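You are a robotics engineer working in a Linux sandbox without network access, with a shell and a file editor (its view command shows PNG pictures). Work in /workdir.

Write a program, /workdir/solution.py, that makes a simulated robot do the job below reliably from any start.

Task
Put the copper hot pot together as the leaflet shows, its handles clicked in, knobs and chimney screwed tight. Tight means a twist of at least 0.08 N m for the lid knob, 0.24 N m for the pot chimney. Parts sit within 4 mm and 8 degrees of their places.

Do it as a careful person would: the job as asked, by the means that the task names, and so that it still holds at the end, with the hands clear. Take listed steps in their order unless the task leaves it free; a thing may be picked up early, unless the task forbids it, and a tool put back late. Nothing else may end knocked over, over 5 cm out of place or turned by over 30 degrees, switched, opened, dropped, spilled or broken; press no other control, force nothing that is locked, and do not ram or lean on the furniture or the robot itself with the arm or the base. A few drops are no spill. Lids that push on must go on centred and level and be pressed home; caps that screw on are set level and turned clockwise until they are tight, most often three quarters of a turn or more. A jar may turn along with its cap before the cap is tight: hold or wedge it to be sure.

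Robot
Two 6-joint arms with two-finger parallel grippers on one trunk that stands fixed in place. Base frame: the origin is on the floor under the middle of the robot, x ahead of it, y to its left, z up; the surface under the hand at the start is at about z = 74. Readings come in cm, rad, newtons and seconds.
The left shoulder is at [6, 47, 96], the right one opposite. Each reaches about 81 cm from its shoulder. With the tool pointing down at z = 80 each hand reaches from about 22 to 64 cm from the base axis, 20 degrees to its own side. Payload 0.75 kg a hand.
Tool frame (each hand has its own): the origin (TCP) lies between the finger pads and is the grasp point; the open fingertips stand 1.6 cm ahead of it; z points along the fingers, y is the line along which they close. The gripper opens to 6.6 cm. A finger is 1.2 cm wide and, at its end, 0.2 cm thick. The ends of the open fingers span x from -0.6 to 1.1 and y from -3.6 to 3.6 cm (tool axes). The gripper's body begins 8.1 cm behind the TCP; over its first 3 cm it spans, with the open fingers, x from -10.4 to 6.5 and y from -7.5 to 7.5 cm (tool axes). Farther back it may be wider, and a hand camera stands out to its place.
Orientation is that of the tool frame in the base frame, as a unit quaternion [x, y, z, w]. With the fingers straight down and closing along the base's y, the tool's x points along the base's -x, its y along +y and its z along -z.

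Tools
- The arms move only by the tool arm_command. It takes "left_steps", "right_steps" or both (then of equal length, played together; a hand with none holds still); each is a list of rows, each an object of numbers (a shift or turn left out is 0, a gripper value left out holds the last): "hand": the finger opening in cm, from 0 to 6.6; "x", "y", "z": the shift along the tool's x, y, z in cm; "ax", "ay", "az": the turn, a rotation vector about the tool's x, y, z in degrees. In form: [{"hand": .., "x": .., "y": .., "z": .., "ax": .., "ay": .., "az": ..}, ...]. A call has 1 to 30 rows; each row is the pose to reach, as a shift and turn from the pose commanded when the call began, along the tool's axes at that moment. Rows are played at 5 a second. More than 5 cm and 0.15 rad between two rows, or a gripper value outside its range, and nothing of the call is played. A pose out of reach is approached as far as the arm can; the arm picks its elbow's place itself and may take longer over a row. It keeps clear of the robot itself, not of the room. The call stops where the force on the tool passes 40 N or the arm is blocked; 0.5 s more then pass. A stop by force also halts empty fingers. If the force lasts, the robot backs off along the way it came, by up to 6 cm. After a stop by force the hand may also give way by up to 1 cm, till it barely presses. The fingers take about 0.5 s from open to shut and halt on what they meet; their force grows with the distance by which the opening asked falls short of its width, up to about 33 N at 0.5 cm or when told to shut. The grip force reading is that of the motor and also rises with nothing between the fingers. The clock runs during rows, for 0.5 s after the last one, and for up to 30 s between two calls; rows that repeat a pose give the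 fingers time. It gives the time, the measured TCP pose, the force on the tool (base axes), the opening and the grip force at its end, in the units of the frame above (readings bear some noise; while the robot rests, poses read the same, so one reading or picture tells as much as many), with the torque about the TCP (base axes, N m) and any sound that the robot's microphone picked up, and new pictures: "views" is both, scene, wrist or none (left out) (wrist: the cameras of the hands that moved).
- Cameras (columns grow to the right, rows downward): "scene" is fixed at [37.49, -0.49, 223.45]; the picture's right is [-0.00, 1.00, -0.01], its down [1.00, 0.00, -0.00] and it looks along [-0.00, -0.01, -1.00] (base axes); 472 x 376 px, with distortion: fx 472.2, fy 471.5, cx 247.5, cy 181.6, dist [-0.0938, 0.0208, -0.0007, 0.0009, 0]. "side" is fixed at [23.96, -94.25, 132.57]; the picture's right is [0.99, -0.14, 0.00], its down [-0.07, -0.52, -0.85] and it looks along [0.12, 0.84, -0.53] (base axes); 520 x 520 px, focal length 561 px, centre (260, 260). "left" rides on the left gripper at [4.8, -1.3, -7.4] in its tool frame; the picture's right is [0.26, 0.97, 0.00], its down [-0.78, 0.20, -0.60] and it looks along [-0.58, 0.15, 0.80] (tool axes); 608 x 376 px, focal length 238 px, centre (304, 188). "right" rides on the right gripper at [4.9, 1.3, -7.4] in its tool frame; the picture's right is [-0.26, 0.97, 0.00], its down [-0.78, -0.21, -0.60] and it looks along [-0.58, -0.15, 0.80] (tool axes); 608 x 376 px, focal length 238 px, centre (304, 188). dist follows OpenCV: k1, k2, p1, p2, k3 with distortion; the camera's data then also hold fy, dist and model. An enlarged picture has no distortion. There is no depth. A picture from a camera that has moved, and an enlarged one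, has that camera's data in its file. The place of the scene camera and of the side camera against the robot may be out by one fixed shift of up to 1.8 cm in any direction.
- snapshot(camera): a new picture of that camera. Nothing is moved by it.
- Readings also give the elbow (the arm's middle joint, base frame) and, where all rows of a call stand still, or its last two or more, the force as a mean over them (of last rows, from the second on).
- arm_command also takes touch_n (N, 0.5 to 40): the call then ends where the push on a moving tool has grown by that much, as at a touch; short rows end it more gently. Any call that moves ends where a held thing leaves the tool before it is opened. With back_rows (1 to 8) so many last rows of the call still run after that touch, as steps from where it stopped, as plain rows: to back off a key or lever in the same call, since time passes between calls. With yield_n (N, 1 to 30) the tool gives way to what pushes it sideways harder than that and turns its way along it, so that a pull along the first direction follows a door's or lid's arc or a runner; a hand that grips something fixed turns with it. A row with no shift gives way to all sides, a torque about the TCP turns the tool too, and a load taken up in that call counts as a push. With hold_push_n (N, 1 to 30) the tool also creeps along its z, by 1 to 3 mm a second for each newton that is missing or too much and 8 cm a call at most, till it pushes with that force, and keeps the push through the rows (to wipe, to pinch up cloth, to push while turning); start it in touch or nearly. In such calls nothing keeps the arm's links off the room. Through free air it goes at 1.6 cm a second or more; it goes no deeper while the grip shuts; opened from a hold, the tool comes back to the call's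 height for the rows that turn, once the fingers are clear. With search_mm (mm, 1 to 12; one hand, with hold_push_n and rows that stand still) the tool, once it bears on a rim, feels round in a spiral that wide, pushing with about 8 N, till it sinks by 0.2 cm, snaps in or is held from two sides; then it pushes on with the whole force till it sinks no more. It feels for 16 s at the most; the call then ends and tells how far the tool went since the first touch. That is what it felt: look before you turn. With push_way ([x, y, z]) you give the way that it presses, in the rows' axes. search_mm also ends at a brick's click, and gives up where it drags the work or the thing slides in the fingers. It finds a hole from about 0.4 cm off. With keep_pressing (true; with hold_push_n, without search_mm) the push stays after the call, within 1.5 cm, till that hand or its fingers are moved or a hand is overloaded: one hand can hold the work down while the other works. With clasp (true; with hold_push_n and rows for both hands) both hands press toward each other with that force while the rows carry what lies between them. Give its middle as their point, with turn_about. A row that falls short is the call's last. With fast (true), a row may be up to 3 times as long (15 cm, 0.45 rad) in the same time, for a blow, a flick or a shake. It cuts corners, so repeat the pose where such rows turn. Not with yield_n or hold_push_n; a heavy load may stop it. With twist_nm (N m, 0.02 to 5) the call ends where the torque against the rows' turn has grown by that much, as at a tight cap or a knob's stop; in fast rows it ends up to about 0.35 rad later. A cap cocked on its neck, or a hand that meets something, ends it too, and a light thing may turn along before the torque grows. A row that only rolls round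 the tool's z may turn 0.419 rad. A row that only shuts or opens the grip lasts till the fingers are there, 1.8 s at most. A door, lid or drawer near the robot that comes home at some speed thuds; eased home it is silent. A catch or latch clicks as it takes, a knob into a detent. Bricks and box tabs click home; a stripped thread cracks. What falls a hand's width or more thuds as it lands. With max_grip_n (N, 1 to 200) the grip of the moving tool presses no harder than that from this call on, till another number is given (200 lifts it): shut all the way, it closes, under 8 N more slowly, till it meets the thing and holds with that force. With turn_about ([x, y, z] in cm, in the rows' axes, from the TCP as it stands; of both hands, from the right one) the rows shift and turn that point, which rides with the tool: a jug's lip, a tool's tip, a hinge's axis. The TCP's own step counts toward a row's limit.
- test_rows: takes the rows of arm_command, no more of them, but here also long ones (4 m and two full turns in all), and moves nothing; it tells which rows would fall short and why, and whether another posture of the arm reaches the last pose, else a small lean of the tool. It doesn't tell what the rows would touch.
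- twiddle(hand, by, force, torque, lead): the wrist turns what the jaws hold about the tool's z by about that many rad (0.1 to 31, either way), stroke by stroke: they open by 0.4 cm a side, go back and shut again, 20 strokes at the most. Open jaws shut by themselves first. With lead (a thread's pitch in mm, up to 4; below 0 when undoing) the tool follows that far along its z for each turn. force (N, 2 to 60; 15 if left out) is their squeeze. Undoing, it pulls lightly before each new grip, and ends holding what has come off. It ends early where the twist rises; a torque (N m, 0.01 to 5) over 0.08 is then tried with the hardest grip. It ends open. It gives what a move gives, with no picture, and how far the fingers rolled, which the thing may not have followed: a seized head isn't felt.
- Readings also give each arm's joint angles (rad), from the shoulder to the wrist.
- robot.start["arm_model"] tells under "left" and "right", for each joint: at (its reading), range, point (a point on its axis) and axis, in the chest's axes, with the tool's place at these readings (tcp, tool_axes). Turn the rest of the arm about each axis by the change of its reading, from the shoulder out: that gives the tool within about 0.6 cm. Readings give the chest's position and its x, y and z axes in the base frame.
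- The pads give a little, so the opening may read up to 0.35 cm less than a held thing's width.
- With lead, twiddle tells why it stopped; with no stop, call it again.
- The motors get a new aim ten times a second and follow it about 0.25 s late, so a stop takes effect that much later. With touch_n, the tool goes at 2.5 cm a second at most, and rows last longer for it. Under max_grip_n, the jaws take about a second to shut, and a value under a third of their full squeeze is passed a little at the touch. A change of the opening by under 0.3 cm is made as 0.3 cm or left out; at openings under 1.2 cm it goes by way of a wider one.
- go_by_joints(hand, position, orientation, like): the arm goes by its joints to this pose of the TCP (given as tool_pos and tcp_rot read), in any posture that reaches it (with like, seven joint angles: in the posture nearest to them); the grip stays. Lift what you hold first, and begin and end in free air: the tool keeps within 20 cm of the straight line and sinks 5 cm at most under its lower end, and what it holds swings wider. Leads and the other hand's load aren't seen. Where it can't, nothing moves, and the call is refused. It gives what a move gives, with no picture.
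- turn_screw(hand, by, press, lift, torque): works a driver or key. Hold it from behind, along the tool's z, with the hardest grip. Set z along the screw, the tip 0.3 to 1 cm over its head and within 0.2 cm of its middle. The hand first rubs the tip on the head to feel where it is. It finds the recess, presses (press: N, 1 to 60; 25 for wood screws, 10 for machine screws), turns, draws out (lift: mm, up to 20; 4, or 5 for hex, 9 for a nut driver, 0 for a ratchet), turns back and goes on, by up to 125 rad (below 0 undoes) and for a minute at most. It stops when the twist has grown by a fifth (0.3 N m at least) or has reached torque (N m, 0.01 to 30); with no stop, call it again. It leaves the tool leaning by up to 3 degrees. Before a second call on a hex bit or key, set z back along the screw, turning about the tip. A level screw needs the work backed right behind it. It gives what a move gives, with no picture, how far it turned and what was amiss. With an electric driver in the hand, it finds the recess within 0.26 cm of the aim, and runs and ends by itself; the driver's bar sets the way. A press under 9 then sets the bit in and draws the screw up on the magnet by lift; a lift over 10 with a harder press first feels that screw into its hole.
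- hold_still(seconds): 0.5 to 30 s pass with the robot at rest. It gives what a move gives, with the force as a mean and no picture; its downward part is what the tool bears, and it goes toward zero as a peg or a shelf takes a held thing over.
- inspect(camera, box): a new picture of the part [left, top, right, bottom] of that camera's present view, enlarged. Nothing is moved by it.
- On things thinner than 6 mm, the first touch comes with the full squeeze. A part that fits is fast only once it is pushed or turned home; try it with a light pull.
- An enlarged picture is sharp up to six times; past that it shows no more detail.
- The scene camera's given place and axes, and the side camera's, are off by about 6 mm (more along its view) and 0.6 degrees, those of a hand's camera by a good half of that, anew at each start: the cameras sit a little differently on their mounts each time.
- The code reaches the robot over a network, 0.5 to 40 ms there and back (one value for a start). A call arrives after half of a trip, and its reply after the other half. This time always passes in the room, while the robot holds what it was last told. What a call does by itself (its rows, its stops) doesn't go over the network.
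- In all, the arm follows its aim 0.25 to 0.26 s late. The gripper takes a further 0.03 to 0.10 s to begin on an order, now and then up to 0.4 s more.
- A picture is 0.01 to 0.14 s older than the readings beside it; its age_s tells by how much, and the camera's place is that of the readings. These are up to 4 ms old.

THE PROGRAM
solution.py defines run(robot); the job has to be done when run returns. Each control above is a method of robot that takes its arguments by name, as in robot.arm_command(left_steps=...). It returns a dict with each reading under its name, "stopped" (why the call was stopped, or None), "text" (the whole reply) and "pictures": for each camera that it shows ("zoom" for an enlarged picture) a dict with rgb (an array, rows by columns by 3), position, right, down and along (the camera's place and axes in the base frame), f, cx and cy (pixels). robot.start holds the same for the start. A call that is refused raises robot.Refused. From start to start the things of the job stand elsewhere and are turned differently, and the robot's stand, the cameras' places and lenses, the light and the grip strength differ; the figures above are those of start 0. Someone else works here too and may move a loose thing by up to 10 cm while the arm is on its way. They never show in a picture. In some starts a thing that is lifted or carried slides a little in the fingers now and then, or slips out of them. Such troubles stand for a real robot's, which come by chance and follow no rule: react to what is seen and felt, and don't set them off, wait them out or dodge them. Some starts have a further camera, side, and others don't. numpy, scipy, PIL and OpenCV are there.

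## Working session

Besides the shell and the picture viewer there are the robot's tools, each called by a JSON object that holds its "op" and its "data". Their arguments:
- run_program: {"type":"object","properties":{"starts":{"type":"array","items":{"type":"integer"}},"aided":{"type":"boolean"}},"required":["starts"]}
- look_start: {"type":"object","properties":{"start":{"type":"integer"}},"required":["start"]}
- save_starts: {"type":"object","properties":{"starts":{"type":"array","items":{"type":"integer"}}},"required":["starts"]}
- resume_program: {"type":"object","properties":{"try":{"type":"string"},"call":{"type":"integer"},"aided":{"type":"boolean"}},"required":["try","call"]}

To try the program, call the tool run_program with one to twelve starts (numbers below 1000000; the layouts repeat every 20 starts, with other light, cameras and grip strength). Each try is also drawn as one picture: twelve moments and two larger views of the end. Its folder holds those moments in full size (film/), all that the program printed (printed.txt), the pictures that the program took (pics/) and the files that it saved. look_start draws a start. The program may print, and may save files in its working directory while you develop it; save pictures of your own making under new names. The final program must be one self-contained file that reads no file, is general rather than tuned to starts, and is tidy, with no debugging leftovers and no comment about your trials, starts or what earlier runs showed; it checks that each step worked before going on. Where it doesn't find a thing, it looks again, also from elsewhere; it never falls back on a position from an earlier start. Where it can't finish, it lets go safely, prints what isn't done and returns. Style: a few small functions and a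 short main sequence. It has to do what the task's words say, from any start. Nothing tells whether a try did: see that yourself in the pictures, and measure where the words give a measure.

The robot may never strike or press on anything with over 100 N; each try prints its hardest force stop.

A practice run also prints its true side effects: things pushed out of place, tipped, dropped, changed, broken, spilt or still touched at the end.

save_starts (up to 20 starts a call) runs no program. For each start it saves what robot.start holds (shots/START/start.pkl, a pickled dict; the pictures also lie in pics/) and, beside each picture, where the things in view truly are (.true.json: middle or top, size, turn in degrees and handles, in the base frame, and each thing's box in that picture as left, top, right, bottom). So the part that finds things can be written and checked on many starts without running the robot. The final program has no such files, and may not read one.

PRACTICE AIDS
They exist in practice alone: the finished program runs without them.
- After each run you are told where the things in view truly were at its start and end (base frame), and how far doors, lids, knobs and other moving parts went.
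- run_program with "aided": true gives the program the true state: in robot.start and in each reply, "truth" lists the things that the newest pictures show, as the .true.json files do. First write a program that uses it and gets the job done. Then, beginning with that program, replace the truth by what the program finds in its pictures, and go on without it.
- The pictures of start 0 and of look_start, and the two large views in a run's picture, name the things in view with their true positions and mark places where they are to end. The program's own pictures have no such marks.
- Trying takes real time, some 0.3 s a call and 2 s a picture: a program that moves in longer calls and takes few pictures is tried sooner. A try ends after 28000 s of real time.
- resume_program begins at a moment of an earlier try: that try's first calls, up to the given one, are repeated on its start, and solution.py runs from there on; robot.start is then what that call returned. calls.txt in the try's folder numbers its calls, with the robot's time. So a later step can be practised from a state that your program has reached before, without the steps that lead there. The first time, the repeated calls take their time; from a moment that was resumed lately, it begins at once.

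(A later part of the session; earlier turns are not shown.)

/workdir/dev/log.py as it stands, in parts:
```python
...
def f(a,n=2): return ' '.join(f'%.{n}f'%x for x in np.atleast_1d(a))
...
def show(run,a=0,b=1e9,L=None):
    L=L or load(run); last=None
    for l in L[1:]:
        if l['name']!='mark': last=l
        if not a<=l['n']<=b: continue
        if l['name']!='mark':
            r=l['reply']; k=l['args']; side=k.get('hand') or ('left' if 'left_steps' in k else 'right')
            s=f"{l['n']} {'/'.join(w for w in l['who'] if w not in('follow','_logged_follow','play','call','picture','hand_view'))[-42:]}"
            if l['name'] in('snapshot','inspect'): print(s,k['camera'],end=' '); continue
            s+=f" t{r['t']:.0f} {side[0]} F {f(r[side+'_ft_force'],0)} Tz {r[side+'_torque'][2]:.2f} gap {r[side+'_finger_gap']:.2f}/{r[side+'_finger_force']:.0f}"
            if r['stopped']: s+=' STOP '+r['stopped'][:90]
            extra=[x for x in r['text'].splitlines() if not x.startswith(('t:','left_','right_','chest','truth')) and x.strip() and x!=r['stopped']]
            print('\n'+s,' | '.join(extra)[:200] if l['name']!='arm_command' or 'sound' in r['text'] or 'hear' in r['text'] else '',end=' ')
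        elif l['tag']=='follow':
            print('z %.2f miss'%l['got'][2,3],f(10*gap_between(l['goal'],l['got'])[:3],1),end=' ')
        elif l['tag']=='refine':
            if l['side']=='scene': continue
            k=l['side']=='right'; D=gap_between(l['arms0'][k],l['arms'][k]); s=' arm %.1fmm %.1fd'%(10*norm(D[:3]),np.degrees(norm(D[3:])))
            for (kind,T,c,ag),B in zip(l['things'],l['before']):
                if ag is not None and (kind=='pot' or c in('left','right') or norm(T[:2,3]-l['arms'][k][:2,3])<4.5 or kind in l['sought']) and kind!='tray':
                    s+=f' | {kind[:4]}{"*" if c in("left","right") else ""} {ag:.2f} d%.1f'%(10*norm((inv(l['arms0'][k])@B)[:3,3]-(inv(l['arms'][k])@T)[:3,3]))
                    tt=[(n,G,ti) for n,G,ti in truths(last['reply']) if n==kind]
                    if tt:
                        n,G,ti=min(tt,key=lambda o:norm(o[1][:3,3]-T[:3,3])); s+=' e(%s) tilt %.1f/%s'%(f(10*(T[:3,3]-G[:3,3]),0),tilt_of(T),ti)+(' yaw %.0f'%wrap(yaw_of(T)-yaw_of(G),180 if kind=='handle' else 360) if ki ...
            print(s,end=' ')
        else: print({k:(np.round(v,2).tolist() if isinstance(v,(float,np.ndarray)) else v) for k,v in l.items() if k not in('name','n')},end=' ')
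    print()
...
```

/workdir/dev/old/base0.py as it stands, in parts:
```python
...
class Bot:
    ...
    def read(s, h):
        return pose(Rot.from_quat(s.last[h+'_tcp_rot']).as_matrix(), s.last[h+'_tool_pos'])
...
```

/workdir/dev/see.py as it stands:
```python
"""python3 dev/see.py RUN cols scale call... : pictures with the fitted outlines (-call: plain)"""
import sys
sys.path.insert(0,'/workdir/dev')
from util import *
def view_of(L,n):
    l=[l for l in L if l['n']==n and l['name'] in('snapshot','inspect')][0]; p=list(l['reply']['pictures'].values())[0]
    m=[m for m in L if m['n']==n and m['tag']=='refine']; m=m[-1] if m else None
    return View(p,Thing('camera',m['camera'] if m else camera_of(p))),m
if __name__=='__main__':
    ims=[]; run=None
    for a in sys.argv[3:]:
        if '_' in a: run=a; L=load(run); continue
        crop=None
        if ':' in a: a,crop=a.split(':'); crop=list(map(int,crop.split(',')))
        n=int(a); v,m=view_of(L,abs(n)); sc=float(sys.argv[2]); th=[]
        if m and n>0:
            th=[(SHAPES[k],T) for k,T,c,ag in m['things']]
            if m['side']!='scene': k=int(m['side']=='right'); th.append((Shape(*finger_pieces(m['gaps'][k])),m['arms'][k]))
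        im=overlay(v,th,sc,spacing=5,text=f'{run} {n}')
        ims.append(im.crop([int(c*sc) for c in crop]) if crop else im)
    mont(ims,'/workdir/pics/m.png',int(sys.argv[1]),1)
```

{"op": "run_program", "data": {"starts": [1,4,12,19], "aided": true}}

```text
start 1: the program ran to its end; ended at 117 s after 59 calls; force stops 1, the hardest at 40 N; side effects: hotpot ash is still touched; picture: runs/013_start1/film.png
truly, at the start (base frame, cm): copper hot pot middle [49.5, -8.0, 81.2], turned -90.0 degrees; ash pan middle [32.9, 17.7, 76.0], turned 178.0 degrees; fire grate middle [39.9, -28.4, 78.5], turned -105.0 degrees; charcoal stick middle [37.6, -37.1, 78.1], turned -105.0 degrees; broth divider middle [32.5, -48.3, 76.9], turned -105.0 degrees; broth divider middle [36.4, -49.3, 76.9], turned -105.0 degrees; broth divider middle [40.3, -50.4, 76.9], turned -105.0 degrees; broth divider middle [44.1, -51.4, 76.9], turned -105.0 degrees; half lid middle [42.9, 18.2, 75.9], turned -92.0 degrees; half lid middle [55.7, 17.7, 75.9], turned -92.0 degrees; draught pipe middle [60.4, -34.9, 76.9], turned -105.0 degrees; damper cap middle [54.9, -43.8, 76.1], turned -105.0 degrees; loop handle middle [48.2, 35.0, 77.3], turned -92.0 degrees; loop handle middle [57.2, 34.6, 77.3], turned -92.0 degrees; lid knob middle [33.2, 35.7, 75.7], turned -92.0 degrees; lid knob middle [39.2, 35.4, 75.7], turned -92.0 degrees
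truly, at the end (base frame, cm): copper hot pot middle [35.6, -14.2, 81.2], turned -179.0 degrees; ash pan middle [34.3, 3.0, 76.0], turned -169.0 degrees; fire grate middle [39.9, -28.4, 78.5], turned -105.0 degrees; charcoal stick middle [37.6, -37.1, 78.1], turned -105.0 degrees; broth divider middle [32.5, -48.3, 76.9], turned -105.0 degrees; broth divider middle [36.4, -49.3, 76.9], turned -105.0 degrees; broth divider middle [40.3, -50.4, 76.9], turned -105.0 degrees; broth divider middle [44.1, -51.4, 76.9], turned -105.0 degrees; half lid middle [43.7, 7.6, 75.9], turned -77.0 degrees; half lid middle [56.1, 10.7, 75.9], turned -77.0 degrees; draught pipe middle [60.4, -35.0, 76.9], turned -105.0 degrees; damper cap middle [55.0, -43.8, 76.1], turned -105.0 degrees; loop handle middle [44.4, 25.1, 77.3], turned -77.0 degrees; loop handle middle [53.1, 27.2, 77.3], turned -77.0 degrees; lid knob middle [29.9, 22.1, 75.7], turned -78.0 degrees; lid knob middle [35.7, 23.3, 75.7], turned -78.0 degrees
s)
           ~~~~~~~~~~~^^^^^^^^^^^^^^^^^^^^^^^^^^^^^^^^^^^
  File "solution.py", line 1319, in _logged_follow
    return _follow(arm, path, speed, *a, **k)
  File "solution.py", line 501, in follow
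    return self.play(np.array([np.interp(times, rows, a) for a in aims.T]).T, rest, **options)
           ~~~~~~~~~^^^^^^^^^^^^^^^^^^^^^^^^^^^^^^^^^^^^^^^^^^^^^^^^^^^^^^^^^^^^^^^^^^^^^^^^^^
  File "solution.py", line 490, in play
    raise Mishap(f"the {self.side} arm stopped: {reply['stopped']}")
<run_path>.Mishap: the left arm stopped: stopped in row 5 (left hand): the force on the tool passed its limit at 40 N (the readings are from after the stop); the commanded pose is now the measured one

start 4: the program ran to its end; ended at 412 s after 289 calls; force stops 0; side effects: hotpot divider2 is still touched; hotpot base is still touched; picture: runs/013_start4/film.png
truly, at the start (base frame, cm): copper hot pot middle [44.5, -3.0, 81.2], turned -90.0 degrees; ash pan middle [27.1, 22.7, 76.0], turned -13.0 degrees; fire grate middle [34.3, -26.3, 78.5], turned -94.0 degrees; charcoal stick middle [33.7, -35.3, 78.1], turned -94.0 degrees; broth divider middle [30.9, -47.2, 76.9], turned -94.0 degrees; broth divider middle [34.8, -47.5, 76.9], turned -94.0 degrees; broth divider middle [38.8, -47.8, 76.9], turned -94.0 degrees; broth divider middle [42.8, -48.0, 76.9], turned -94.0 degrees; half lid middle [37.1, 23.5, 75.9], turned -92.0 degrees; half lid middle [49.9, 23.0, 75.9], turned -92.0 degrees; draught pipe middle [55.6, -28.7, 76.9], turned -94.0 degrees; damper cap middle [52.0, -38.5, 76.1], turned -94.0 degrees; loop handle middle [42.4, 40.3, 77.3], turned -92.0 degrees; loop handle middle [51.4, 40.0, 77.3], turned -92.0 degrees; lid knob middle [27.4, 41.0, 75.7], turned -92.0 degrees; lid knob middle [33.4, 40.7, 75.7], turned -92.0 degrees
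truly, at the end (base frame, cm): copper hot pot middle [29.9, 6.5, 84.4], turned -161.0 degrees; ash pan middle [29.7, 13.8, 76.7], turned 135.0 degrees; fire grate middle [28.3, 10.4, 82.2], turned -62.0 degrees; charcoal stick middle [27.3, 13.6, 83.3], turned 162.0 degrees; broth divider middle [30.8, -47.2, 76.9], turned -94.0 degrees; broth divider middle [35.0, 8.8, 81.8], turned -57.0 degrees; broth divider middle [26.6, -1.3, 87.7], turned 142.0 degrees; broth divider middle [42.8, -48.0, 76.9], turned -94.0 degrees; half lid middle [40.2, 30.3, 75.9], turned -95.0 degrees; half lid middle [52.9, 29.2, 75.9], turned -95.0 degrees; draught pipe middle [55.6, -28.7, 76.9], turned -94.0 degrees; damper cap middle [52.0, -38.5, 76.1], turned -94.0 degrees; loop handle middle [46.2, 46.9, 77.3], turned -95.0 degrees; loop handle middle [55.2, 46.2, 77.3], turned -95.0 degrees; lid knob middle [31.1, 48.1, 75.7], turned -94.0 degrees; lid knob middle [37.1, 47.6, 75.7], turned -94.0 degrees
Traceback (most recent call last):
  File "solution.py", line 1326, in run
    _run(Spy(robot))
    ~~~~^^^^^^^^^^^^
  File "solution.py", line 1244, in run
    install(world, kind)
    ~~~~~~~^^^^^^^^^^^^^
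  File "solution.py", line 1209, in install
    (slide_in if kind == "pan" else lower_in)(world, arm, thing, base, seat)
    ~~~~~~~~~~~~~~~~~~~~~~~~~~~~~~~~~~~~~~~~~^^^^^^^^^^^^^^^^^^^^^^^^^^^^^^^
  File "solution.py", line 1118, in lower_in
    raise Mishap(f"the {thing.kind} does not go in")
<run_path>.Mishap: the divider does not go in

start 12: the program ran to its end; ended at 439 s after 291 calls; force stops 0; side effects: hotpot knob0 on the floor; picture: runs/013_start12/film.png
truly, at the start (base frame, cm): copper hot pot middle [44.5, -3.0, 81.2], turned -90.0 degrees; ash pan middle [27.5, 21.5, 76.0], turned 180.0 degrees; fire grate middle [33.8, -23.0, 78.5], turned -102.0 degrees; charcoal stick middle [32.0, -31.8, 78.1], turned -102.0 degrees; broth divider middle [27.5, -43.3, 76.9], turned -102.0 degrees; broth divider middle [31.4, -44.1, 76.9], turned -102.0 degrees; broth divider middle [35.4, -44.9, 76.9], turned -102.0 degrees; broth divider middle [39.3, -45.7, 76.9], turned -102.0 degrees; half lid middle [37.5, 22.5, 75.9], turned -90.0 degrees; half lid middle [50.3, 22.5, 75.9], turned -90.0 degrees; draught pipe middle [54.6, -28.3, 76.9], turned -102.0 degrees; damper cap middle [49.7, -37.5, 76.1], turned -102.0 degrees; loop handle middle [42.0, 39.5, 77.3], turned -90.0 degrees; loop handle middle [51.0, 39.5, 77.3], turned -90.0 degrees; lid knob middle [27.0, 39.5, 75.7], turned -90.0 degrees; lid knob middle [33.0, 39.5, 75.7], turned -90.0 degrees
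truly, at the end (base frame, cm): copper hot pot middle [27.4, -14.1, 81.2], turned 73.0 degrees; ash pan middle [31.9, -15.4, 76.2], turned 74.0 degrees; fire grate middle [27.4, -14.0, 86.6], turned 149.0 degrees; charcoal stick middle [27.3, -13.9, 86.7], turned 149.0 degrees; broth divider middle [24.3, -8.1, 82.5], turned 118.0 degrees; broth divider middle [21.5, -17.2, 82.5], turned -152.0 degrees; broth divider middle [33.1, -11.0, 82.5], turned 28.0 degrees; broth divider middle [30.3, -19.5, 83.7], turned 118.0 degrees; half lid middle [33.6, 3.6, 75.9], turned -117.0 degrees; half lid middle [45.0, -2.3, 75.9], turned -117.0 degrees; draught pipe middle [44.5, -23.4, 76.9], turned -73.0 degrees; damper cap middle [44.5, -33.7, 76.1], turned -73.0 degrees; loop handle middle [37.3, 8.0, 75.9], turned -84.0 degrees; loop handle middle [54.1, 13.6, 77.3], turned -117.0 degrees; lid knob middle [-9.6, -59.2, 1.2], turned -176.0 degrees; lid knob middle [6.9, -19.6, 5.9], turned -137.0 degrees
 (most recent call last):
  File "solution.py", line 1326, in run
    _run(Spy(robot))
    ~~~~^^^^^^^^^^^^
  File "solution.py", line 1244, in run
    install(world, kind)
    ~~~~~~~^^^^^^^^^^^^^
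  File "solution.py", line 1204, in install
    move_pot(world, yaw_of(world.pot.pose) + turn - (45 * np.sign(turn) if kind == "divider" else 0))
    ~~~~~~~~^^^^^^^^^^^^^^^^^^^^^^^^^^^^^^^^^^^^^^^^^^^^^^^^^^^^^^^^^^^^^^^^^^^^^^^^^^^^^^^^^^^^^^^^^
  File "solution.py", line 1053, in move_pot
    take(world, arm, pot, hold)
    ~~~~^^^^^^^^^^^^^^^^^^^^^^^
  File "solution.py", line 959, in take
    raise Mishap(f"the {thing.kind} is not where it was")
<run_path>.Mishap: the pot is not where it was

start 19: the program ran to its end; ended at 119 s after 61 calls; force stops 0; side effects: hotpot ash is still touched; picture: runs/013_start19/film.png
truly, at the start (base frame, cm): copper hot pot middle [44.4, 1.4, 81.2], turned -3.0 degrees; ash pan middle [31.5, 26.0, 76.0], turned -178.0 degrees; fire grate middle [33.5, -20.1, 78.5], turned -91.0 degrees; charcoal stick middle [33.4, -29.1, 78.1], turned -91.0 degrees; broth divider middle [31.2, -41.2, 76.9], turned -91.0 degrees; broth divider middle [35.2, -41.2, 76.9], turned -91.0 degrees; broth divider middle [39.2, -41.3, 76.9], turned -91.0 degrees; broth divider middle [43.2, -41.4, 76.9], turned -91.0 degrees; half lid middle [41.4, 27.3, 75.9], turned -88.0 degrees; half lid middle [54.2, 27.7, 75.9], turned -88.0 degrees; draught pipe middle [55.0, -21.4, 76.9], turned -91.0 degrees; damper cap middle [51.9, -31.4, 76.1], turned -91.0 degrees; loop handle middle [45.4, 44.4, 77.3], turned -88.0 degrees; loop handle middle [54.4, 44.8, 77.3], turned -88.0 degrees; lid knob middle [30.4, 43.9, 75.7], turned -88.0 degrees; lid knob middle [36.4, 44.1, 75.7], turned -88.0 degrees
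truly, at the end (base frame, cm): copper hot pot middle [34.9, -2.4, 81.2], turned -172.0 degrees; ash pan middle [32.6, 31.6, 76.1], turned 164.0 degrees; fire grate middle [33.5, -20.1, 78.5], turned -91.0 degrees; charcoal stick middle [33.4, -29.1, 78.1], turned -91.0 degrees; broth divider middle [31.2, -41.2, 76.9], turned -91.0 degrees; broth divider middle [35.2, -41.2, 76.9], turned -91.0 degrees; broth divider middle [39.2, -41.3, 76.9], turned -91.0 degrees; broth divider middle [43.2, -41.4, 76.9], turned -91.0 degrees; half lid middle [41.4, 27.3, 75.9], turned -88.0 degrees; half lid middle [54.2, 27.7, 75.9], turned -88.0 degrees; draught pipe middle [55.0, -21.4, 76.9], turned -91.0 degrees; damper cap middle [51.9, -31.4, 76.1], turned -91.0 degrees; loop handle middle [45.4, 44.4, 77.3], turned -88.0 degrees; loop handle middle [54.4, 44.8, 77.3], turned -88.0 degrees; lid knob middle [30.4, 43.9, 75.7], turned -88.0 degrees; lid knob middle [36.4, 44.1, 75.7], turned -88.0 degrees
Traceback (most recent call last):
  File "solution.py", line 1326, in run
    _run(Spy(robot))
    ~~~~^^^^^^^^^^^^
  File "solution.py", line 1244, in run
    install(world, kind)
    ~~~~~~~^^^^^^^^^^^^^
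  File "solution.py", line 1208, in install
    take(world, arm, thing, hold)
    ~~~~^^^^^^^^^^^^^^^^^^^^^^^^^
  File "solution.py", line 967, in take
    raise Mishap(f"the fingers closed to {arm.gap:.2f} cm on the {thing.kind}")
<run_path>.Mishap: the fingers closed to 0.20 cm on the pan
```

```bash
cd /workdir; python3 dev/log.py 013_start1 33 | cut -c1-260; echo; python3 dev/log.py 013_start19 50 | cut -c1-260
```

```text
33 checkpoint t77 r F 1 2 -6 Tz 0.08 gap 6.61/0  {'tag': 'checkpoint', 'label': 0} {'tag': 'plan', 'kind': 'pan', 'cost': 2.59} 
34 install/park/travel t81 r F 4 9 4 Tz 0.00 gap 6.61/0  z 105.09 miss 2.6 2.5 0.9 
35 install/take/travel t84 l F 4 0 5 Tz -0.16 gap 6.61/0  z 80.76 miss -0.2 -2.3 0.6 36 install/take/look left  arm 1.2mm 0.3d | pot 0.41 d2.0 e(0 3 -1) tilt 0.5/0 yaw 0 | pan 0.55 d1.7 e(-1 1 0) tilt 0.0/0 yaw -1 
37 install/take/reach/move t86 l F -8 4 6 Tz -0.19 gap 6.61/0  z 79.23 miss -0.1 -1.0 0.5 38 install/take/look left  arm 0.2mm 0.1d | pot 0.39 d0.2 e(0 3 -1) tilt 0.4/0 yaw 0 
39 install/take/reach/move t88 l F 0 -0 2 Tz -0.04 gap 3.39/0  z 79.20 miss 0.5 -1.0 0.3 
40 install/take/reach/move t89 l F -4 2 7 Tz -0.18 gap 3.39/0  z 77.48 miss 0.7 0.7 1.9 
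41 install/take/reach/move t90 l F 3 0 5 Tz -0.20 gap 3.39/0  z 77.37 miss 0.4 0.4 0.8 
42 install/take/grip t92 l F 3 1 7 Tz -0.14 gap 1.47/33  
43 install/slide_in/travel t94 l F 10 -3 -6 Tz -0.20 gap 1.47/32  z 78.43 miss -4.4 4.5 -9.0 44 install/slide_in/look left  arm 0.3mm 0.0d | pot 0.41 d0.5 e(0 3 -1) tilt 0.3/0 yaw 0 | pan* 0.43 d0.7 e(-2 1 5) tilt 3.0/3 yaw -1 
45 install/slide_in/reach/move t97 l F -8 13 6 Tz -0.08 gap 1.47/33  z 78.82 miss 0.9 3.6 -1.5 
46 install/slide_in/reach/move t98 l F 8 1 -6 Tz -0.20 gap 1.47/33  z 78.88 miss 2.1 2.4 -0.9 
47 install/slide_in/reach/move t99 l F 2 4 -3 Tz 0.10 gap 1.47/33  z 78.89 miss 1.9 2.1 -0.8 48 install/slide_in/look left  arm 0.2mm 0.1d | pot 0.37 d0.3 e(0 3 -1) tilt 0.3/0 yaw 0 | pan* 0.40 d0.1 e(-0 1 8) tilt 3.6/5 yaw -0 
49 install/slide_in/reach/move t101 l F -8 25 7 Tz 0.12 gap 1.47/33  z 78.14 miss 4.6 12.0 -4.8 
50 install/slide_in/reach/move t103 l F -1 18 -4 Tz 0.09 gap 1.47/33  z 78.16 miss 4.9 11.7 -4.6 
51 install/slide_in/reach/move t104 l F 5 15 -3 Tz -0.25 gap 1.47/32  z 78.22 miss 5.7 10.7 -4.0 52 install/slide_in/look left {'tag': 'moved', 'kind': 'pan', 'near': np.float32(0.3260961), 'far': np.float32(0.5288678), 'motion': [0.07, 0.15, 0.31, 3.01, -0.28
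53 install/slide_in/move t107 l F -10 24 6 Tz 0.23 gap 1.47/33  z 77.98 miss 2.6 13.0 -5.4 54 install/slide_in/look left {'tag': 'moved', 'kind': 'pan', 'near': np.float32(0.2880437), 'far': np.float32(0.49123546), 'motion': [-0.15, -0.09, 0.48, 3.6, -0.97, 0.
55 install/slide_in/move t111 l F -13 25 6 Tz 0.22 gap 1.47/33  z 77.50 miss 0.7 11.5 -7.2 56 install/slide_in/look left {'tag': 'moved', 'kind': 'pan', 'near': np.float32(0.2128736), 'far': np.float32(0.36507925), 'motion': [-0.18, -0.19, 0.65, 5.11, -1.97, 1
57 install/slide_in/move t114 l F -14 33 7 Tz 0.26 gap 1.47/33  z 77.06 miss 1.4 16.6 -9.6 58 install/slide_in/look left {'tag': 'moved', 'kind': 'pan', 'near': np.float32(0.18385231), 'far': np.float32(0.26618475), 'motion': [-0.18, -0.27, 0.26, 1.87, -0.89, 
59 install/slide_in/move t117 l F 8 -10 -2 Tz -0.05 gap 0.00/26 STOP stopped in row 5 (left hand): the force on the tool passed its limit at 40 N (the readings  z 76.82 miss 0.2 28.6 -6.1 

50 prepare/move_pot/slide_pot/look right  arm 0.7mm 0.3d | pot 0.76 d0.7 e(2 -0 0) tilt 0.0/0 yaw 0 
51 checkpoint t104 r F 1 1 -6 Tz 0.01 gap 6.61/0  {'tag': 'checkpoint', 'label': 0} {'tag': 'plan', 'kind': 'pan', 'cost': 2.59} 
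52 install/park/travel t107 r F 2 8 4 Tz -0.07 gap 6.61/0  z 105.07 miss 2.7 3.9 0.7 
53 install/take/travel t110 l F 2 -1 5 Tz -0.11 gap 6.61/0  z 80.64 miss -1.3 -0.2 -0.6 54 install/take/look left {'tag': 'moved', 'kind': 'pan', 'near': np.float32(0.03714739), 'far': np.float32(0.30752903), 'motion': [1.31, 2.48, 0.15, 0.02, -0.1, -2.07]}  a
55 install/take/reach/move t112 l F 3 1 4 Tz -0.15 gap 6.61/0  z 79.17 miss -1.8 0.9 -0.2 
56 install/take/reach/move t113 l F -3 1 2 Tz -0.08 gap 6.61/0  z 79.17 miss -0.3 -0.0 -0.2 57 install/take/look left  arm 0.2mm 0.1d | pot 0.51 d0.4 e(2 -0 -0) tilt 0.2/0 yaw 0 
58 install/take/reach/move t115 l F 0 0 -1 Tz -0.14 gap 3.40/0  z 79.22 miss 0.7 -0.5 0.3 
59 install/take/reach/move t116 l F 2 1 5 Tz -0.11 gap 3.40/0  z 77.19 miss -1.6 0.8 -1.1 
60 install/take/reach/move t117 l F -0 2 -8 Tz -0.01 gap 3.40/0  z 77.25 miss -0.2 0.5 -0.5 
61 install/take/grip t119 l F -1 0 0 Tz 0.02 gap 0.20/29  
```

```bash
cd /workdir; python3 dev/see.py 2 1.15 013_start1 38 44 48 52 013_start19 54 57
```

```text
(no output)
```

View /workdir/pics/m.png

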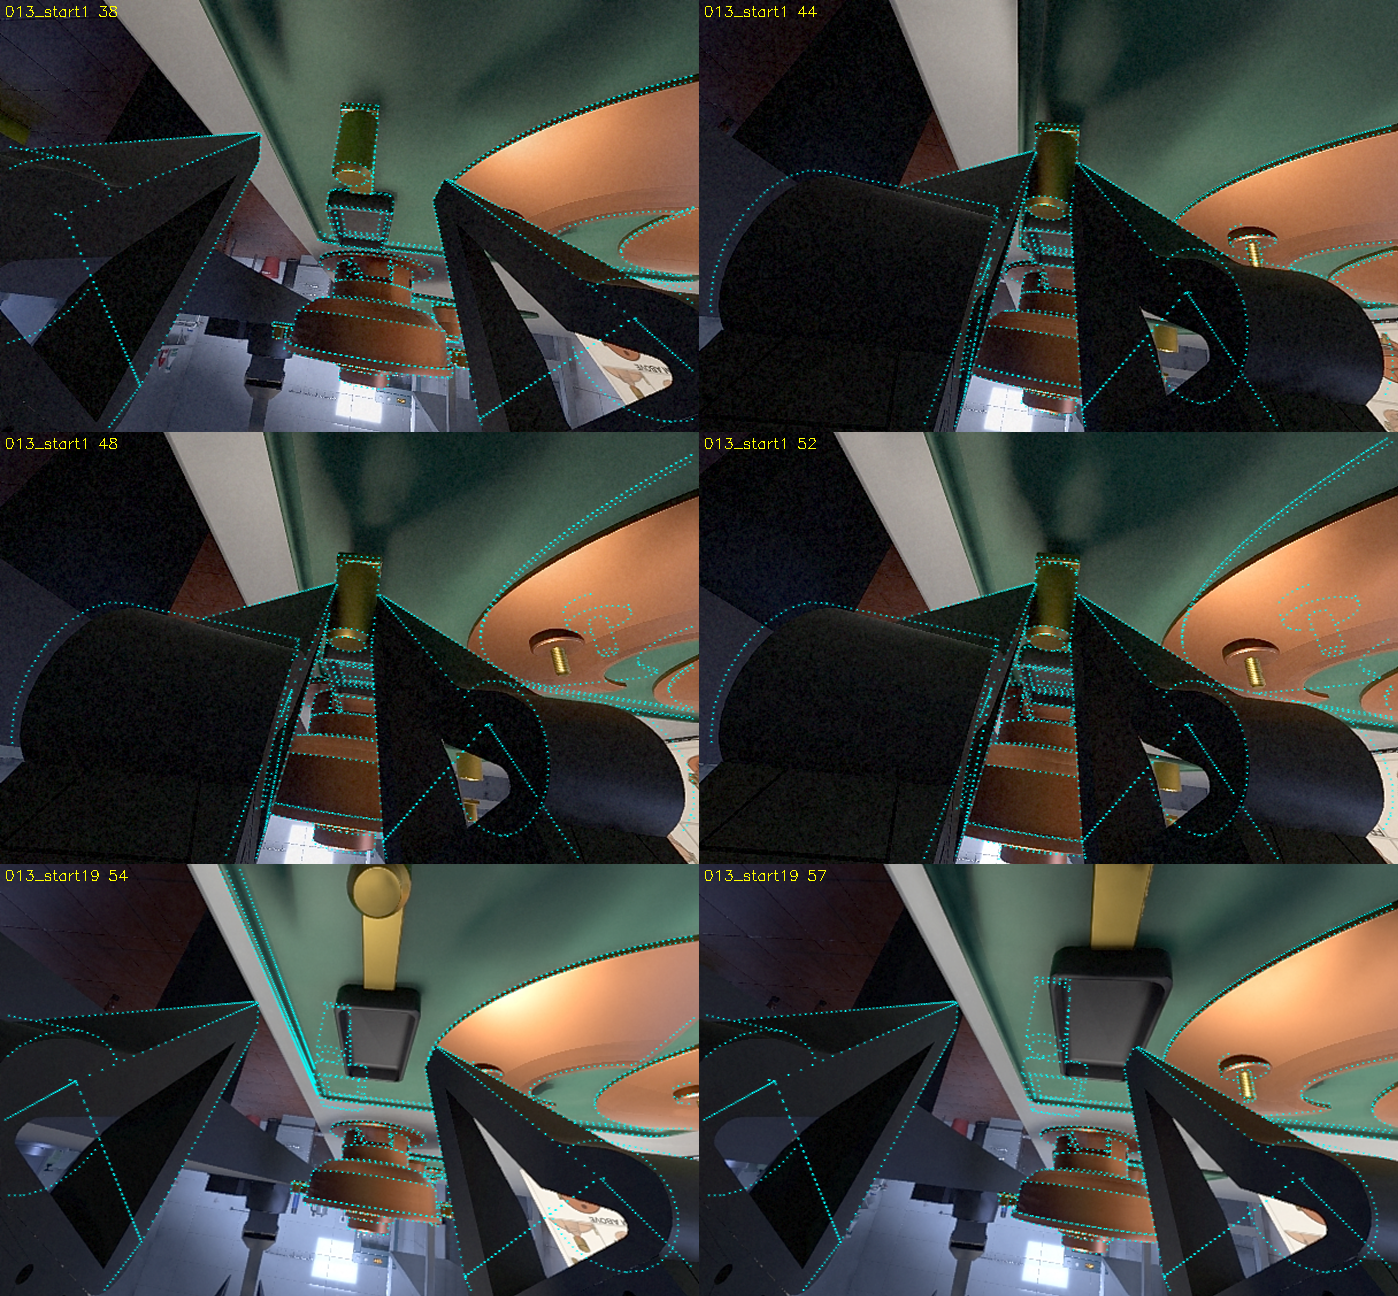

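```bash
cd /workdir; python3 - <<'E'
s=open('/workdir/dev/log.py').read()
s=s.replace("print({k:(np.round(v,2).tolist() if isinstance(v,(float,np.ndarray)) else v) for k,v in l.items() if k not in('name','n')},end=' ')","print('['+' '.join(f'{k} '*(k not in('tag','kind'))+(f(v) if isinstance(v,(float,np.floating,np.ndarray)) else str(v)) for k,v in l.items() if k not in('name','n'))+']',end=' ')")
s=s.replace("""s=f"{l['n']} {'/'.join(w for w in l['who'] if w not in('follow','_logged_follow','play','call','picture','hand_view'))[-42:]}\"""","""s=f"{l['n']} {'/'.join([w for w in l['who'] if w not in('follow','_logged_follow','play','call','picture','hand_view','move','look')][-2:])}\"""")
s=s.replace("print(s,k['camera'],end=' ')","print(l['n'],'PIC',end=' ')")
s=s.replace("' arm %.1fmm %.1fd'","'%.1fmm %.1fd'")
open('/workdir/dev/log.py','w').write(s)
E
python3 dev/log.py 013_start12 33 150| cut -c1-300
```

```text
33 park/travel t78 r F 3 8 3 Tz -0.03 gap 6.59/0  z 104.98 miss 2.0 2.6 -0.2 
34 take/travel t81 l F 2 0 6 Tz -0.17 gap 6.59/0  z 80.53 miss -2.4 2.8 -1.7 35 PIC 2.4mm 0.4d | pot 0.41 d3.9 e(4 2 -0) tilt 0.1/0 yaw -0 | pan 0.59 d3.1 e(4 3 0) tilt 0.0/0 yaw -0 
36 take/reach t84 l F -6 3 6 Tz -0.16 gap 6.59/0  z 79.15 miss -0.4 1.7 -0.3 37 PIC 0.3mm 0.1d | pot 0.44 d0.8 e(4 2 -0) tilt 0.1/0 yaw -0 
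38 take/reach t85 l F -2 1 -6 Tz 0.06 gap 3.40/0  z 79.15 miss 1.3 1.5 -0.2 
39 take/reach t86 l F 7 -1 -6 Tz 0.04 gap 3.40/0  z 79.14 miss -1.3 1.5 -0.4 
40 take/reach t88 l F -6 3 6 Tz -0.13 gap 3.40/0  z 77.25 miss 0.5 1.5 -0.4 
41 take/reach t89 l F 8 -1 -9 Tz -0.07 gap 3.40/0  z 77.19 miss -0.6 1.0 -1.0 
42 take/reach t90 l F 2 1 -9 Tz -0.02 gap 3.40/0  z 77.30 miss -0.4 -0.0 0.2 
43 take/grip t92 l F 3 -1 -2 Tz -0.01 gap 1.49/21  
44 slide_in/travel t94 l F 2 0 6 Tz -0.21 gap 1.49/21  z 79.24 miss -1.8 -1.2 -0.5 45 PIC 0.5mm 0.2d | pot 0.45 d0.6 e(4 1 -0) tilt 0.1/0 yaw -0 | pan* 0.46 d1.3 e(3 4 4) tilt 2.1/2 yaw -0 
46 slide_in/reach t97 l F -6 5 5 Tz -0.13 gap 1.49/20  z 78.78 miss -1.3 2.0 -0.7 
47 slide_in/reach t98 l F -3 4 -2 Tz -0.07 gap 1.49/21  z 78.82 miss -0.9 1.2 -0.3 
48 slide_in/reach t99 l F -4 3 4 Tz -0.14 gap 1.49/21  z 78.81 miss -0.6 0.7 -0.4 49 PIC 0.5mm 0.1d | pot 0.48 d0.5 e(4 1 -0) tilt 0.2/0 yaw -0 | pan* 0.46 d0.2 e(3 3 5) tilt 3.1/3 yaw -0 
50 slide_in/reach t102 l F -6 7 5 Tz -0.12 gap 1.49/21  z 78.40 miss 0.7 -0.9 -0.8 51 PIC 0.2mm 0.1d | pot 0.51 d0.2 e(4 1 -0) tilt 0.2/0 yaw -0 | pan* 0.54 d0.3 e(4 4 5) tilt 3.7/3 yaw -0 
52 install/slide_in t104 l F -6 7 4 Tz -0.03 gap 1.49/21  z 78.22 miss -0.2 0.2 -0.1 53 PIC 0.3mm 0.0d | pot 0.39 d0.3 e(4 1 -0) tilt 0.2/0 yaw -0 | pan* 0.35 d0.2 e(4 4 4) tilt 3.6/3 yaw -0 [slid off 0.04 -8.09 0.60] 
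54 install/slide_in t108 l F -7 7 5 Tz 0.10 gap 1.49/21  z 77.77 miss 0.7 -1.1 -1.4 55 PIC [moved pan near 0.34 far 0.44 motion 0.07 -0.05 0.39 2.29 -0.49 -0.56] 0.3mm 0.1d | pot 0.55 d0.4 e(4 1 -0) tilt 0.2/0 yaw -0 | pan* 0.39 d0.4 e(3 4 4) tilt 0.7/1 yaw -1 [slid off 0.02 -4.00 0.68] 
56 install/slide_in t110 l F -6 9 4 Tz 0.01 gap 1.49/21  z 77.64 miss 1.2 1.0 -0.4 57 PIC 0.7mm 0.1d | pot 0.58 d0.8 e(4 1 -0) tilt 0.2/0 yaw -0 | pan* 0.43 d0.1 e(4 4 2) tilt 1.5/1 yaw -0 [slid off -0.05 -1.28 0.38] 
58 install/slide_in t112 l F -12 22 14 Tz 0.01 gap 1.51/21  z 77.16 miss -0.0 5.2 -1.6 59 PIC [moved pan near 0.35 far 0.45 motion -0.02 -0.40 -0.47 -4.62 1.21 -0.60] 0.2mm 0.1d | pot 0.54 d0.2 e(3 1 -0) tilt 0.2/0 yaw -0 | pan* 0.42 d1.5 e(4 4 -8) tilt 7.6/0 yaw -1 [slid off -0.02 -1.10 -0.62] 
60 install/slide_in t115 l F -3 6 8 Tz -0.20 gap 1.24/21  z 76.60 miss 1.1 3.9 -1.1 61 PIC [moved pan near 0.17 far 0.44 motion -0.31 -0.86 0.40 1.38 -0.73 0.66] 0.3mm 0.0d | pot 0.54 d0.4 e(3 4 -0) tilt 0.2/0 yaw 1 | pan* 0.42 d1.0 e(6 2 4) tilt 2.3/4 yaw 2 [slid off -0.44 -0.89 0.26] 
62 install/let_go t116 l F -0 -1 -2 Tz 0.19 gap 1.24/21  
63 let_go/grip t118 l F 1 -1 -2 Tz -0.06 gap 2.62/0  
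64 install/let_go t119 l F 6 -8 -8 Tz 0.21 gap 2.62/0  z 79.62 miss -0.1 1.1 -2.3 
65 let_go/grip t121 l F 7 -7 -8 Tz 0.10 gap 6.59/0  66 PIC 0.9mm 0.3d | pot 0.57 d1.2 e(3 4 -0) tilt 0.2/0 yaw 1 | pan 0.40 d2.3 e(4 -4 -2) tilt 0.3/0 yaw -0 [placed pan off -0.08 -0.18 -0.00 turn 0.09 -0.10 -1.00] 
67 checkpoint t122 r F 1 2 0 Tz 0.00 gap 6.59/0  [checkpoint label 1] [plan grate cost 0.11] 
68 park/travel t125 l F 1 -2 -6 Tz 0.00 gap 6.59/0  z 104.51 miss 1.9 -2.5 -4.9 
69 take/travel t129 r F 2 2 5 Tz -0.02 gap 6.59/0  z 86.37 miss -2.5 0.8 -1.2 70 PIC 0.4mm 0.1d | pot 0.20 d0.9 e(3 4 -0) tilt 0.1/0 yaw 1 | grat 0.48 d0.5 e(3 2 -0) tilt 0.0/0 
71 take/reach t131 r F 2 3 5 Tz -0.02 gap 6.59/0  z 84.67 miss -1.6 -0.8 -0.2 72 PIC 0.2mm 0.0d | pot 0.21 d0.4 e(3 4 -0) tilt 0.1/0 yaw 1 | grat 0.51 d0.2 e(3 2 -0) tilt 0.0/0 
73 take/reach t133 r F -7 -7 2 Tz -0.02 gap 2.81/0  z 84.64 miss -0.7 -0.9 -0.5 
74 take/reach t134 r F 1 2 4 Tz -0.06 gap 2.81/0  z 82.48 miss -0.4 -0.3 -0.1 
75 take/grip t136 r F 2 4 8 Tz 0.04 gap 0.89/21  
76 lower_in/travel t139 r F -8 -13 -6 Tz 0.04 gap 0.89/21  z 98.64 miss 0.0 -1.4 6.1 77 PIC 1.2mm 0.1d | pot 0.70 d1.1 e(3 4 -0) tilt 0.1/0 yaw 1 | pan 0.19 d1.1 e(4 -4 -2) tilt 0.3/0 yaw -0 | grat* 0.54 d0.8 e(4 3 0) tilt 0.9/1 
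78 lower_in/reach t142 r F -1 -2 2 Tz 0.00 gap 0.89/21  z 97.21 miss 0.2 1.1 -1.5 79 PIC 0.7mm 0.0d | pot 0.73 d0.7 e(3 4 -0) tilt 0.2/0 yaw 1 | pan -0.13 d0.7 e(4 -4 -2) tilt 0.4/0 yaw -0 | grat* 0.56 d0.0 e(3 2 0) tilt 0.5/1 
80 lower_in/reach t145 r F 8 14 0 Tz 0.01 gap 0.89/21  z 96.81 miss 0.4 0.9 -0.5 
81 lower_in/reach t146 r F 9 16 2 Tz 0.01 gap 0.89/21  z 96.85 miss 0.6 0.1 -0.1 82 PIC 0.3mm 0.1d | pot 0.76 d0.2 e(3 4 0) tilt 0.2/0 yaw 1 | pan -0.06 d0.2 e(4 -4 -2) tilt 0.4/0 yaw -0 | grat* 0.54 d0.0 e(4 3 -0) tilt 0.3/0 
83 install/lower_in t148 r F 2 2 4 Tz -0.01 gap 0.89/21  z 95.92 miss 0.9 0.5 0.5 [peck height 5.47 depth 6.12 off 0.11 -0.01] 
84 install/lower_in t150 r F 4 6 12 Tz -0.02 gap 0.89/21  z 90.56 miss 0.7 -0.1 3.1 85 PIC 0.6mm 0.1d | pot 0.77 d0.3 e(3 4 0) tilt 0.2/0 yaw 1 | pan 0.24 d0.4 e(4 -4 -2) tilt 0.4/0 yaw -0 | grat* 0.36 d0.0 e(4 3 -0) tilt 0.3/0 [down height 0.07 off 0.08 -0.02] 
86 install/let_go t152 r F -3 -5 -3 Tz -0.04 gap 0.89/21  
87 let_go/grip t154 r F 0 1 -1 Tz -0.01 gap 2.00/0  
88 install/let_go t155 r F 0 -1 -7 Tz 0.01 gap 2.00/0  z 94.65 miss -0.4 -0.7 0.8 
89 let_go/grip t157 r F 3 3 -3 Tz 0.02 gap 6.59/0  90 PIC 0.2mm 0.0d | pot 0.74 d0.3 e(3 4 0) tilt 0.2/0 yaw 1 | pan -0.10 d0.3 e(4 -4 -2) tilt 0.4/0 yaw -0 | grat 0.40 d1.1 e(4 3 -1) tilt 0.2/0 [placed grate off 0.01 -0.09 0.02 turn 0.08 0.03 0.20] 
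91 checkpoint t159 r F 3 4 -4 Tz 0.00 gap 6.59/0  [checkpoint label 2] [plan charcoal cost 1.63] 
92 take/travel t162 r F 9 5 -2 Tz 0.01 gap 6.59/0  z 85.78 miss -0.7 3.2 -1.7 93 PIC 1.0mm 0.1d | char 0.85 d1.2 e(3 2 -0) tilt 0.1/0 
94 take/reach t163 r F 2 2 6 Tz 0.01 gap 6.59/0  z 84.10 miss -0.3 -0.5 -0.5 95 PIC 0.5mm 0.0d | char 0.86 d0.5 e(3 2 -0) tilt 0.1/0 
96 take/reach t165 r F -5 -3 -3 Tz 0.01 gap 5.40/0  z 84.23 miss -0.0 0.7 0.8 
97 take/reach t166 r F 1 1 5 Tz 0.06 gap 5.40/0  z 81.83 miss 1.5 -0.9 -1.2 
98 take/reach t167 r F 10 4 -5 Tz 0.05 gap 5.40/0  z 81.86 miss 1.0 -0.6 -0.9 
99 take/reach t169 r F 8 4 -5 Tz 0.06 gap 5.40/0  z 81.87 miss 0.4 -0.8 -0.8 
100 take/grip t170 r F 8 4 1 Tz 0.04 gap 3.48/21  
101 lower_in/travel t173 r F -9 -15 -6 Tz 0.01 gap 3.48/21  z 99.88 miss -1.8 -1.7 2.9 102 PIC 0.6mm 0.2d | pot 0.72 d1.3 e(3 4 0) tilt 0.2/0 yaw 1 | char* 0.76 d1.3 e(4 4 -1) tilt 0.8/1 | grat 0.44 d1.0 e(4 3 -1) tilt 0.2/0 
103 lower_in/reach t176 r F -9 -14 -5 Tz 0.05 gap 3.48/21  z 98.59 miss -0.2 -0.6 -3.3 
104 lower_in/reach t177 r F 6 9 -1 Tz -0.02 gap 3.48/21  z 98.85 miss -0.7 0.1 -0.7 105 PIC 0.3mm 0.0d | pot 0.73 d0.4 e(3 4 0) tilt 0.2/0 yaw 1 | char* 0.77 d0.2 e(4 3 -0) tilt 0.3/0 | grat 0.49 d0.3 e(4 3 -1) tilt 0.2/0 
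106 lower_in/reach t180 r F 4 6 6 Tz 0.04 gap 3.48/21  z 98.02 miss -0.7 -1.9 -3.9 
107 lower_in/reach t181 r F -9 -14 -6 Tz 0.00 gap 3.48/21  z 98.25 miss -0.5 -1.5 -1.6 
108 lower_in/reach t182 r F 0 0 0 Tz 0.03 gap 3.48/21  z 98.24 miss -0.3 -0.7 -1.7 109 PIC 0.1mm 0.0d | pot 0.73 d0.2 e(3 4 0) tilt 0.2/0 yaw 1 | char* 0.76 d0.1 e(4 3 -0) tilt 0.3/0 | grat 0.44 d0.1 e(4 3 -1) tilt 0.2/0 
110 lower_in/reach t183 r F -5 -9 -6 Tz 0.02 gap 3.48/21  z 98.36 miss -0.2 -0.6 -0.5 
111 lower_in/reach t184 r F -3 -6 -5 Tz 0.00 gap 3.48/21  z 98.40 miss -0.2 -0.4 -0.1 
112 install/lower_in t186 r F 2 4 4 Tz -0.02 gap 3.48/21  z 97.09 miss -0.9 -0.9 -3.2 [peck height 6.74 depth 7.76 off -0.15 -0.07] 
113 install/lower_in t189 r F 4 7 16 Tz 0.03 gap 3.48/21  z 90.51 miss -0.1 -0.4 3.6 114 PIC 0.4mm 0.1d | pot 0.71 d0.2 e(3 4 0) tilt 0.2/0 yaw 1 | char* 0.76 d0.1 e(4 3 -0) tilt 0.6/1 | grat 0.43 d0.3 e(5 3 -1) tilt 0.2/0 [down height 0.14 off -0.07 -0.06] 
115 install/let_go t190 r F -4 -8 -5 Tz 0.02 gap 3.48/21  
116 let_go/grip t192 r F 0 0 -1 Tz 0.03 gap 4.59/0  
117 install/let_go t194 r F 1 1 -6 Tz 0.01 gap 4.59/0  z 94.63 miss 0.9 0.5 1.0 
118 let_go/grip t195 r F 2 3 -5 Tz -0.02 gap 6.59/0  119 PIC 0.2mm 0.0d | pot 0.74 d0.2 e(3 4 0) tilt 0.2/0 yaw 1 | char 0.77 d1.9 e(4 4 -1) tilt 0.2/0 | grat 0.40 d0.2 e(5 3 -1) tilt 0.2/0 [placed charcoal off -0.12 -0.11 0.06 turn 0.25 -0.27 0.14] 
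120 checkpoint t197 r F 2 3 -5 Tz 0.02 gap 6.59/0  [checkpoint label 3] 
121 cut_corner/travel t200 r F 8 3 -1 Tz -0.08 gap 6.59/0  z 85.36 miss 1.5 4.4 -0.5 122 PIC 0.5mm 0.1d | divi 0.74 d0.5 e(3 4 -0) tilt 0.0/0 yaw 180 | divi 0.69 d0.5 e(4 4 -0) tilt 0.0/0 yaw -179 | divi 0.75 d0.4 e(3 3 0) tilt 0.0/0 yaw -180 | divi 0.56 d0.6 e(4 4 -0) tilt 0.0/0 yaw -179 [cut score
123 take/travel t204 r F -7 1 4 Tz 0.05 gap 6.59/0  z 83.45 miss -0.7 0.2 0.6 124 PIC 1.3mm 0.1d | pot 0.63 d0.9 e(3 4 0) tilt 0.2/0 yaw 1 | divi 0.49 d1.1 e(3 3 -0) tilt 0.0/0 yaw 180 | divi 0.47 d1.2 e(4 4 -0) tilt 0.0/0 yaw -179 | divi 0.54 d1.2 e(3 3 -0) tilt 0.0/0 yaw 180 | divi 0.70 d1.2 e(4 4
125 take/reach t206 r F 1 -1 5 Tz -0.02 gap 6.59/0  z 81.36 miss -0.7 1.3 -2.4 126 PIC 0.2mm 0.1d | pot 0.56 d0.6 e(3 4 0) tilt 0.2/0 yaw 1 | divi 0.35 d0.1 e(4 4 -0) tilt 0.0/0 yaw -179 | divi 0.71 d0.2 e(4 4 -0) tilt 0.0/0 yaw 0 
127 take/reach t207 r F 8 2 -6 Tz 0.04 gap 2.05/0  z 81.46 miss -0.6 -0.2 -1.3 
128 take/reach t209 r F 2 2 6 Tz 0.05 gap 2.05/0  z 79.26 miss -2.4 1.0 -1.4 
129 take/reach t210 r F -3 1 -7 Tz -0.06 gap 2.05/0  z 79.34 miss 0.4 0.8 -0.6 
130 take/grip t212 r F 2 0 -3 Tz -0.01 gap 0.16/21  
131 lower_in/travel t215 r F 2 2 5 Tz 0.03 gap 0.16/21  z 93.39 miss 0.1 3.1 4.2 132 PIC 0.5mm 0.2d | pot 0.72 d0.5 e(3 4 0) tilt 0.2/0 yaw 1 | divi* 0.55 d0.3 e(4 4 1) tilt 0.5/0 yaw -0 
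133 lower_in/reach t217 r F 1 2 4 Tz 0.06 gap 0.16/21  z 90.38 miss -0.3 0.4 1.1 134 PIC 0.5mm 0.1d | pot 0.73 d0.3 e(3 4 0) tilt 0.2/0 yaw 0 | divi* 0.53 d0.1 e(4 4 -0) tilt 0.6/0 yaw -0 
135 lower_in/reach t219 r F -0 1 4 Tz 0.01 gap 0.16/21  z 89.67 miss 0.4 -0.3 -1.1 
136 lower_in/reach t220 r F 5 10 -3 Tz 0.00 gap 0.16/21  z 89.87 miss -0.1 -0.0 0.9 137 PIC 0.2mm 0.1d | pot 0.73 d0.1 e(3 4 0) tilt 0.2/0 yaw 0 | divi* 0.54 d0.0 e(5 4 -0) tilt 0.1/0 yaw 0 
138 lower_in/reach t222 r F -2 -5 0 Tz 0.03 gap 0.16/20  z 89.76 miss 0.3 0.1 -0.2 
139 install/lower_in t223 r F 1 1 5 Tz 0.01 gap 0.16/21  z 88.67 miss -0.2 -0.4 -1.0 [peck height 3.70 depth 4.50 off 0.03 0.01] 
140 install/lower_in t225 r F 0 1 12 Tz 0.00 gap 0.16/21  z 85.00 miss -0.7 -0.1 2.2 141 PIC 0.3mm 0.2d | pot 0.71 d0.4 e(3 4 0) tilt 0.2/0 yaw 0 | divi* 0.49 d0.0 e(5 4 -0) tilt 0.4/0 yaw 0 [down height -0.01 off 0.05 0.03] 
142 install/let_go t227 r F -5 -6 -2 Tz 0.01 gap 0.16/21  
143 let_go/grip t228 r F -4 -6 -2 Tz 0.03 gap 1.24/0  
144 install/let_go t230 r F 0 -1 -7 Tz 0.00 gap 1.24/0  z 89.09 miss 1.2 1.7 0.3 
145 let_go/grip t231 r F -0 -0 -6 Tz 0.04 gap 6.59/0  146 PIC 0.3mm 0.2d | pot 0.70 d0.6 e(3 4 0) tilt 0.2/0 yaw 0 | divi 0.80 d0.8 e(5 4 -0) tilt 0.1/0 yaw -0 [placed divider off 0.04 0.02 -0.01 turn 0.03 0.06 -0.47] 
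147 checkpoint t233 r F 1 1 -6 Tz -0.01 gap 6.59/0  [checkpoint label 4] 
148 cut_corner/travel t236 r F 7 2 0 Tz 0.05 gap 6.59/0  z 85.21 miss 1.3 2.3 -1.8 149 PIC 0.8mm 0.2d | divi 0.64 d1.3 e(5 3 -0) tilt 0.0/0 yaw -180 | divi 0.61 d1.3 e(5 3 -0) tilt 0.0/0 yaw -179 | divi 0.72 d1.3 e(5 3 -0) tilt 0.0/0 yaw -180 [cut score -1.91] [plan divider cost 0.73] 
150 take/travel t240 r F -8 -1 0 Tz -0.10 gap 6.59/0  z 83.59 miss -1.3 -0.4 2.0 
```

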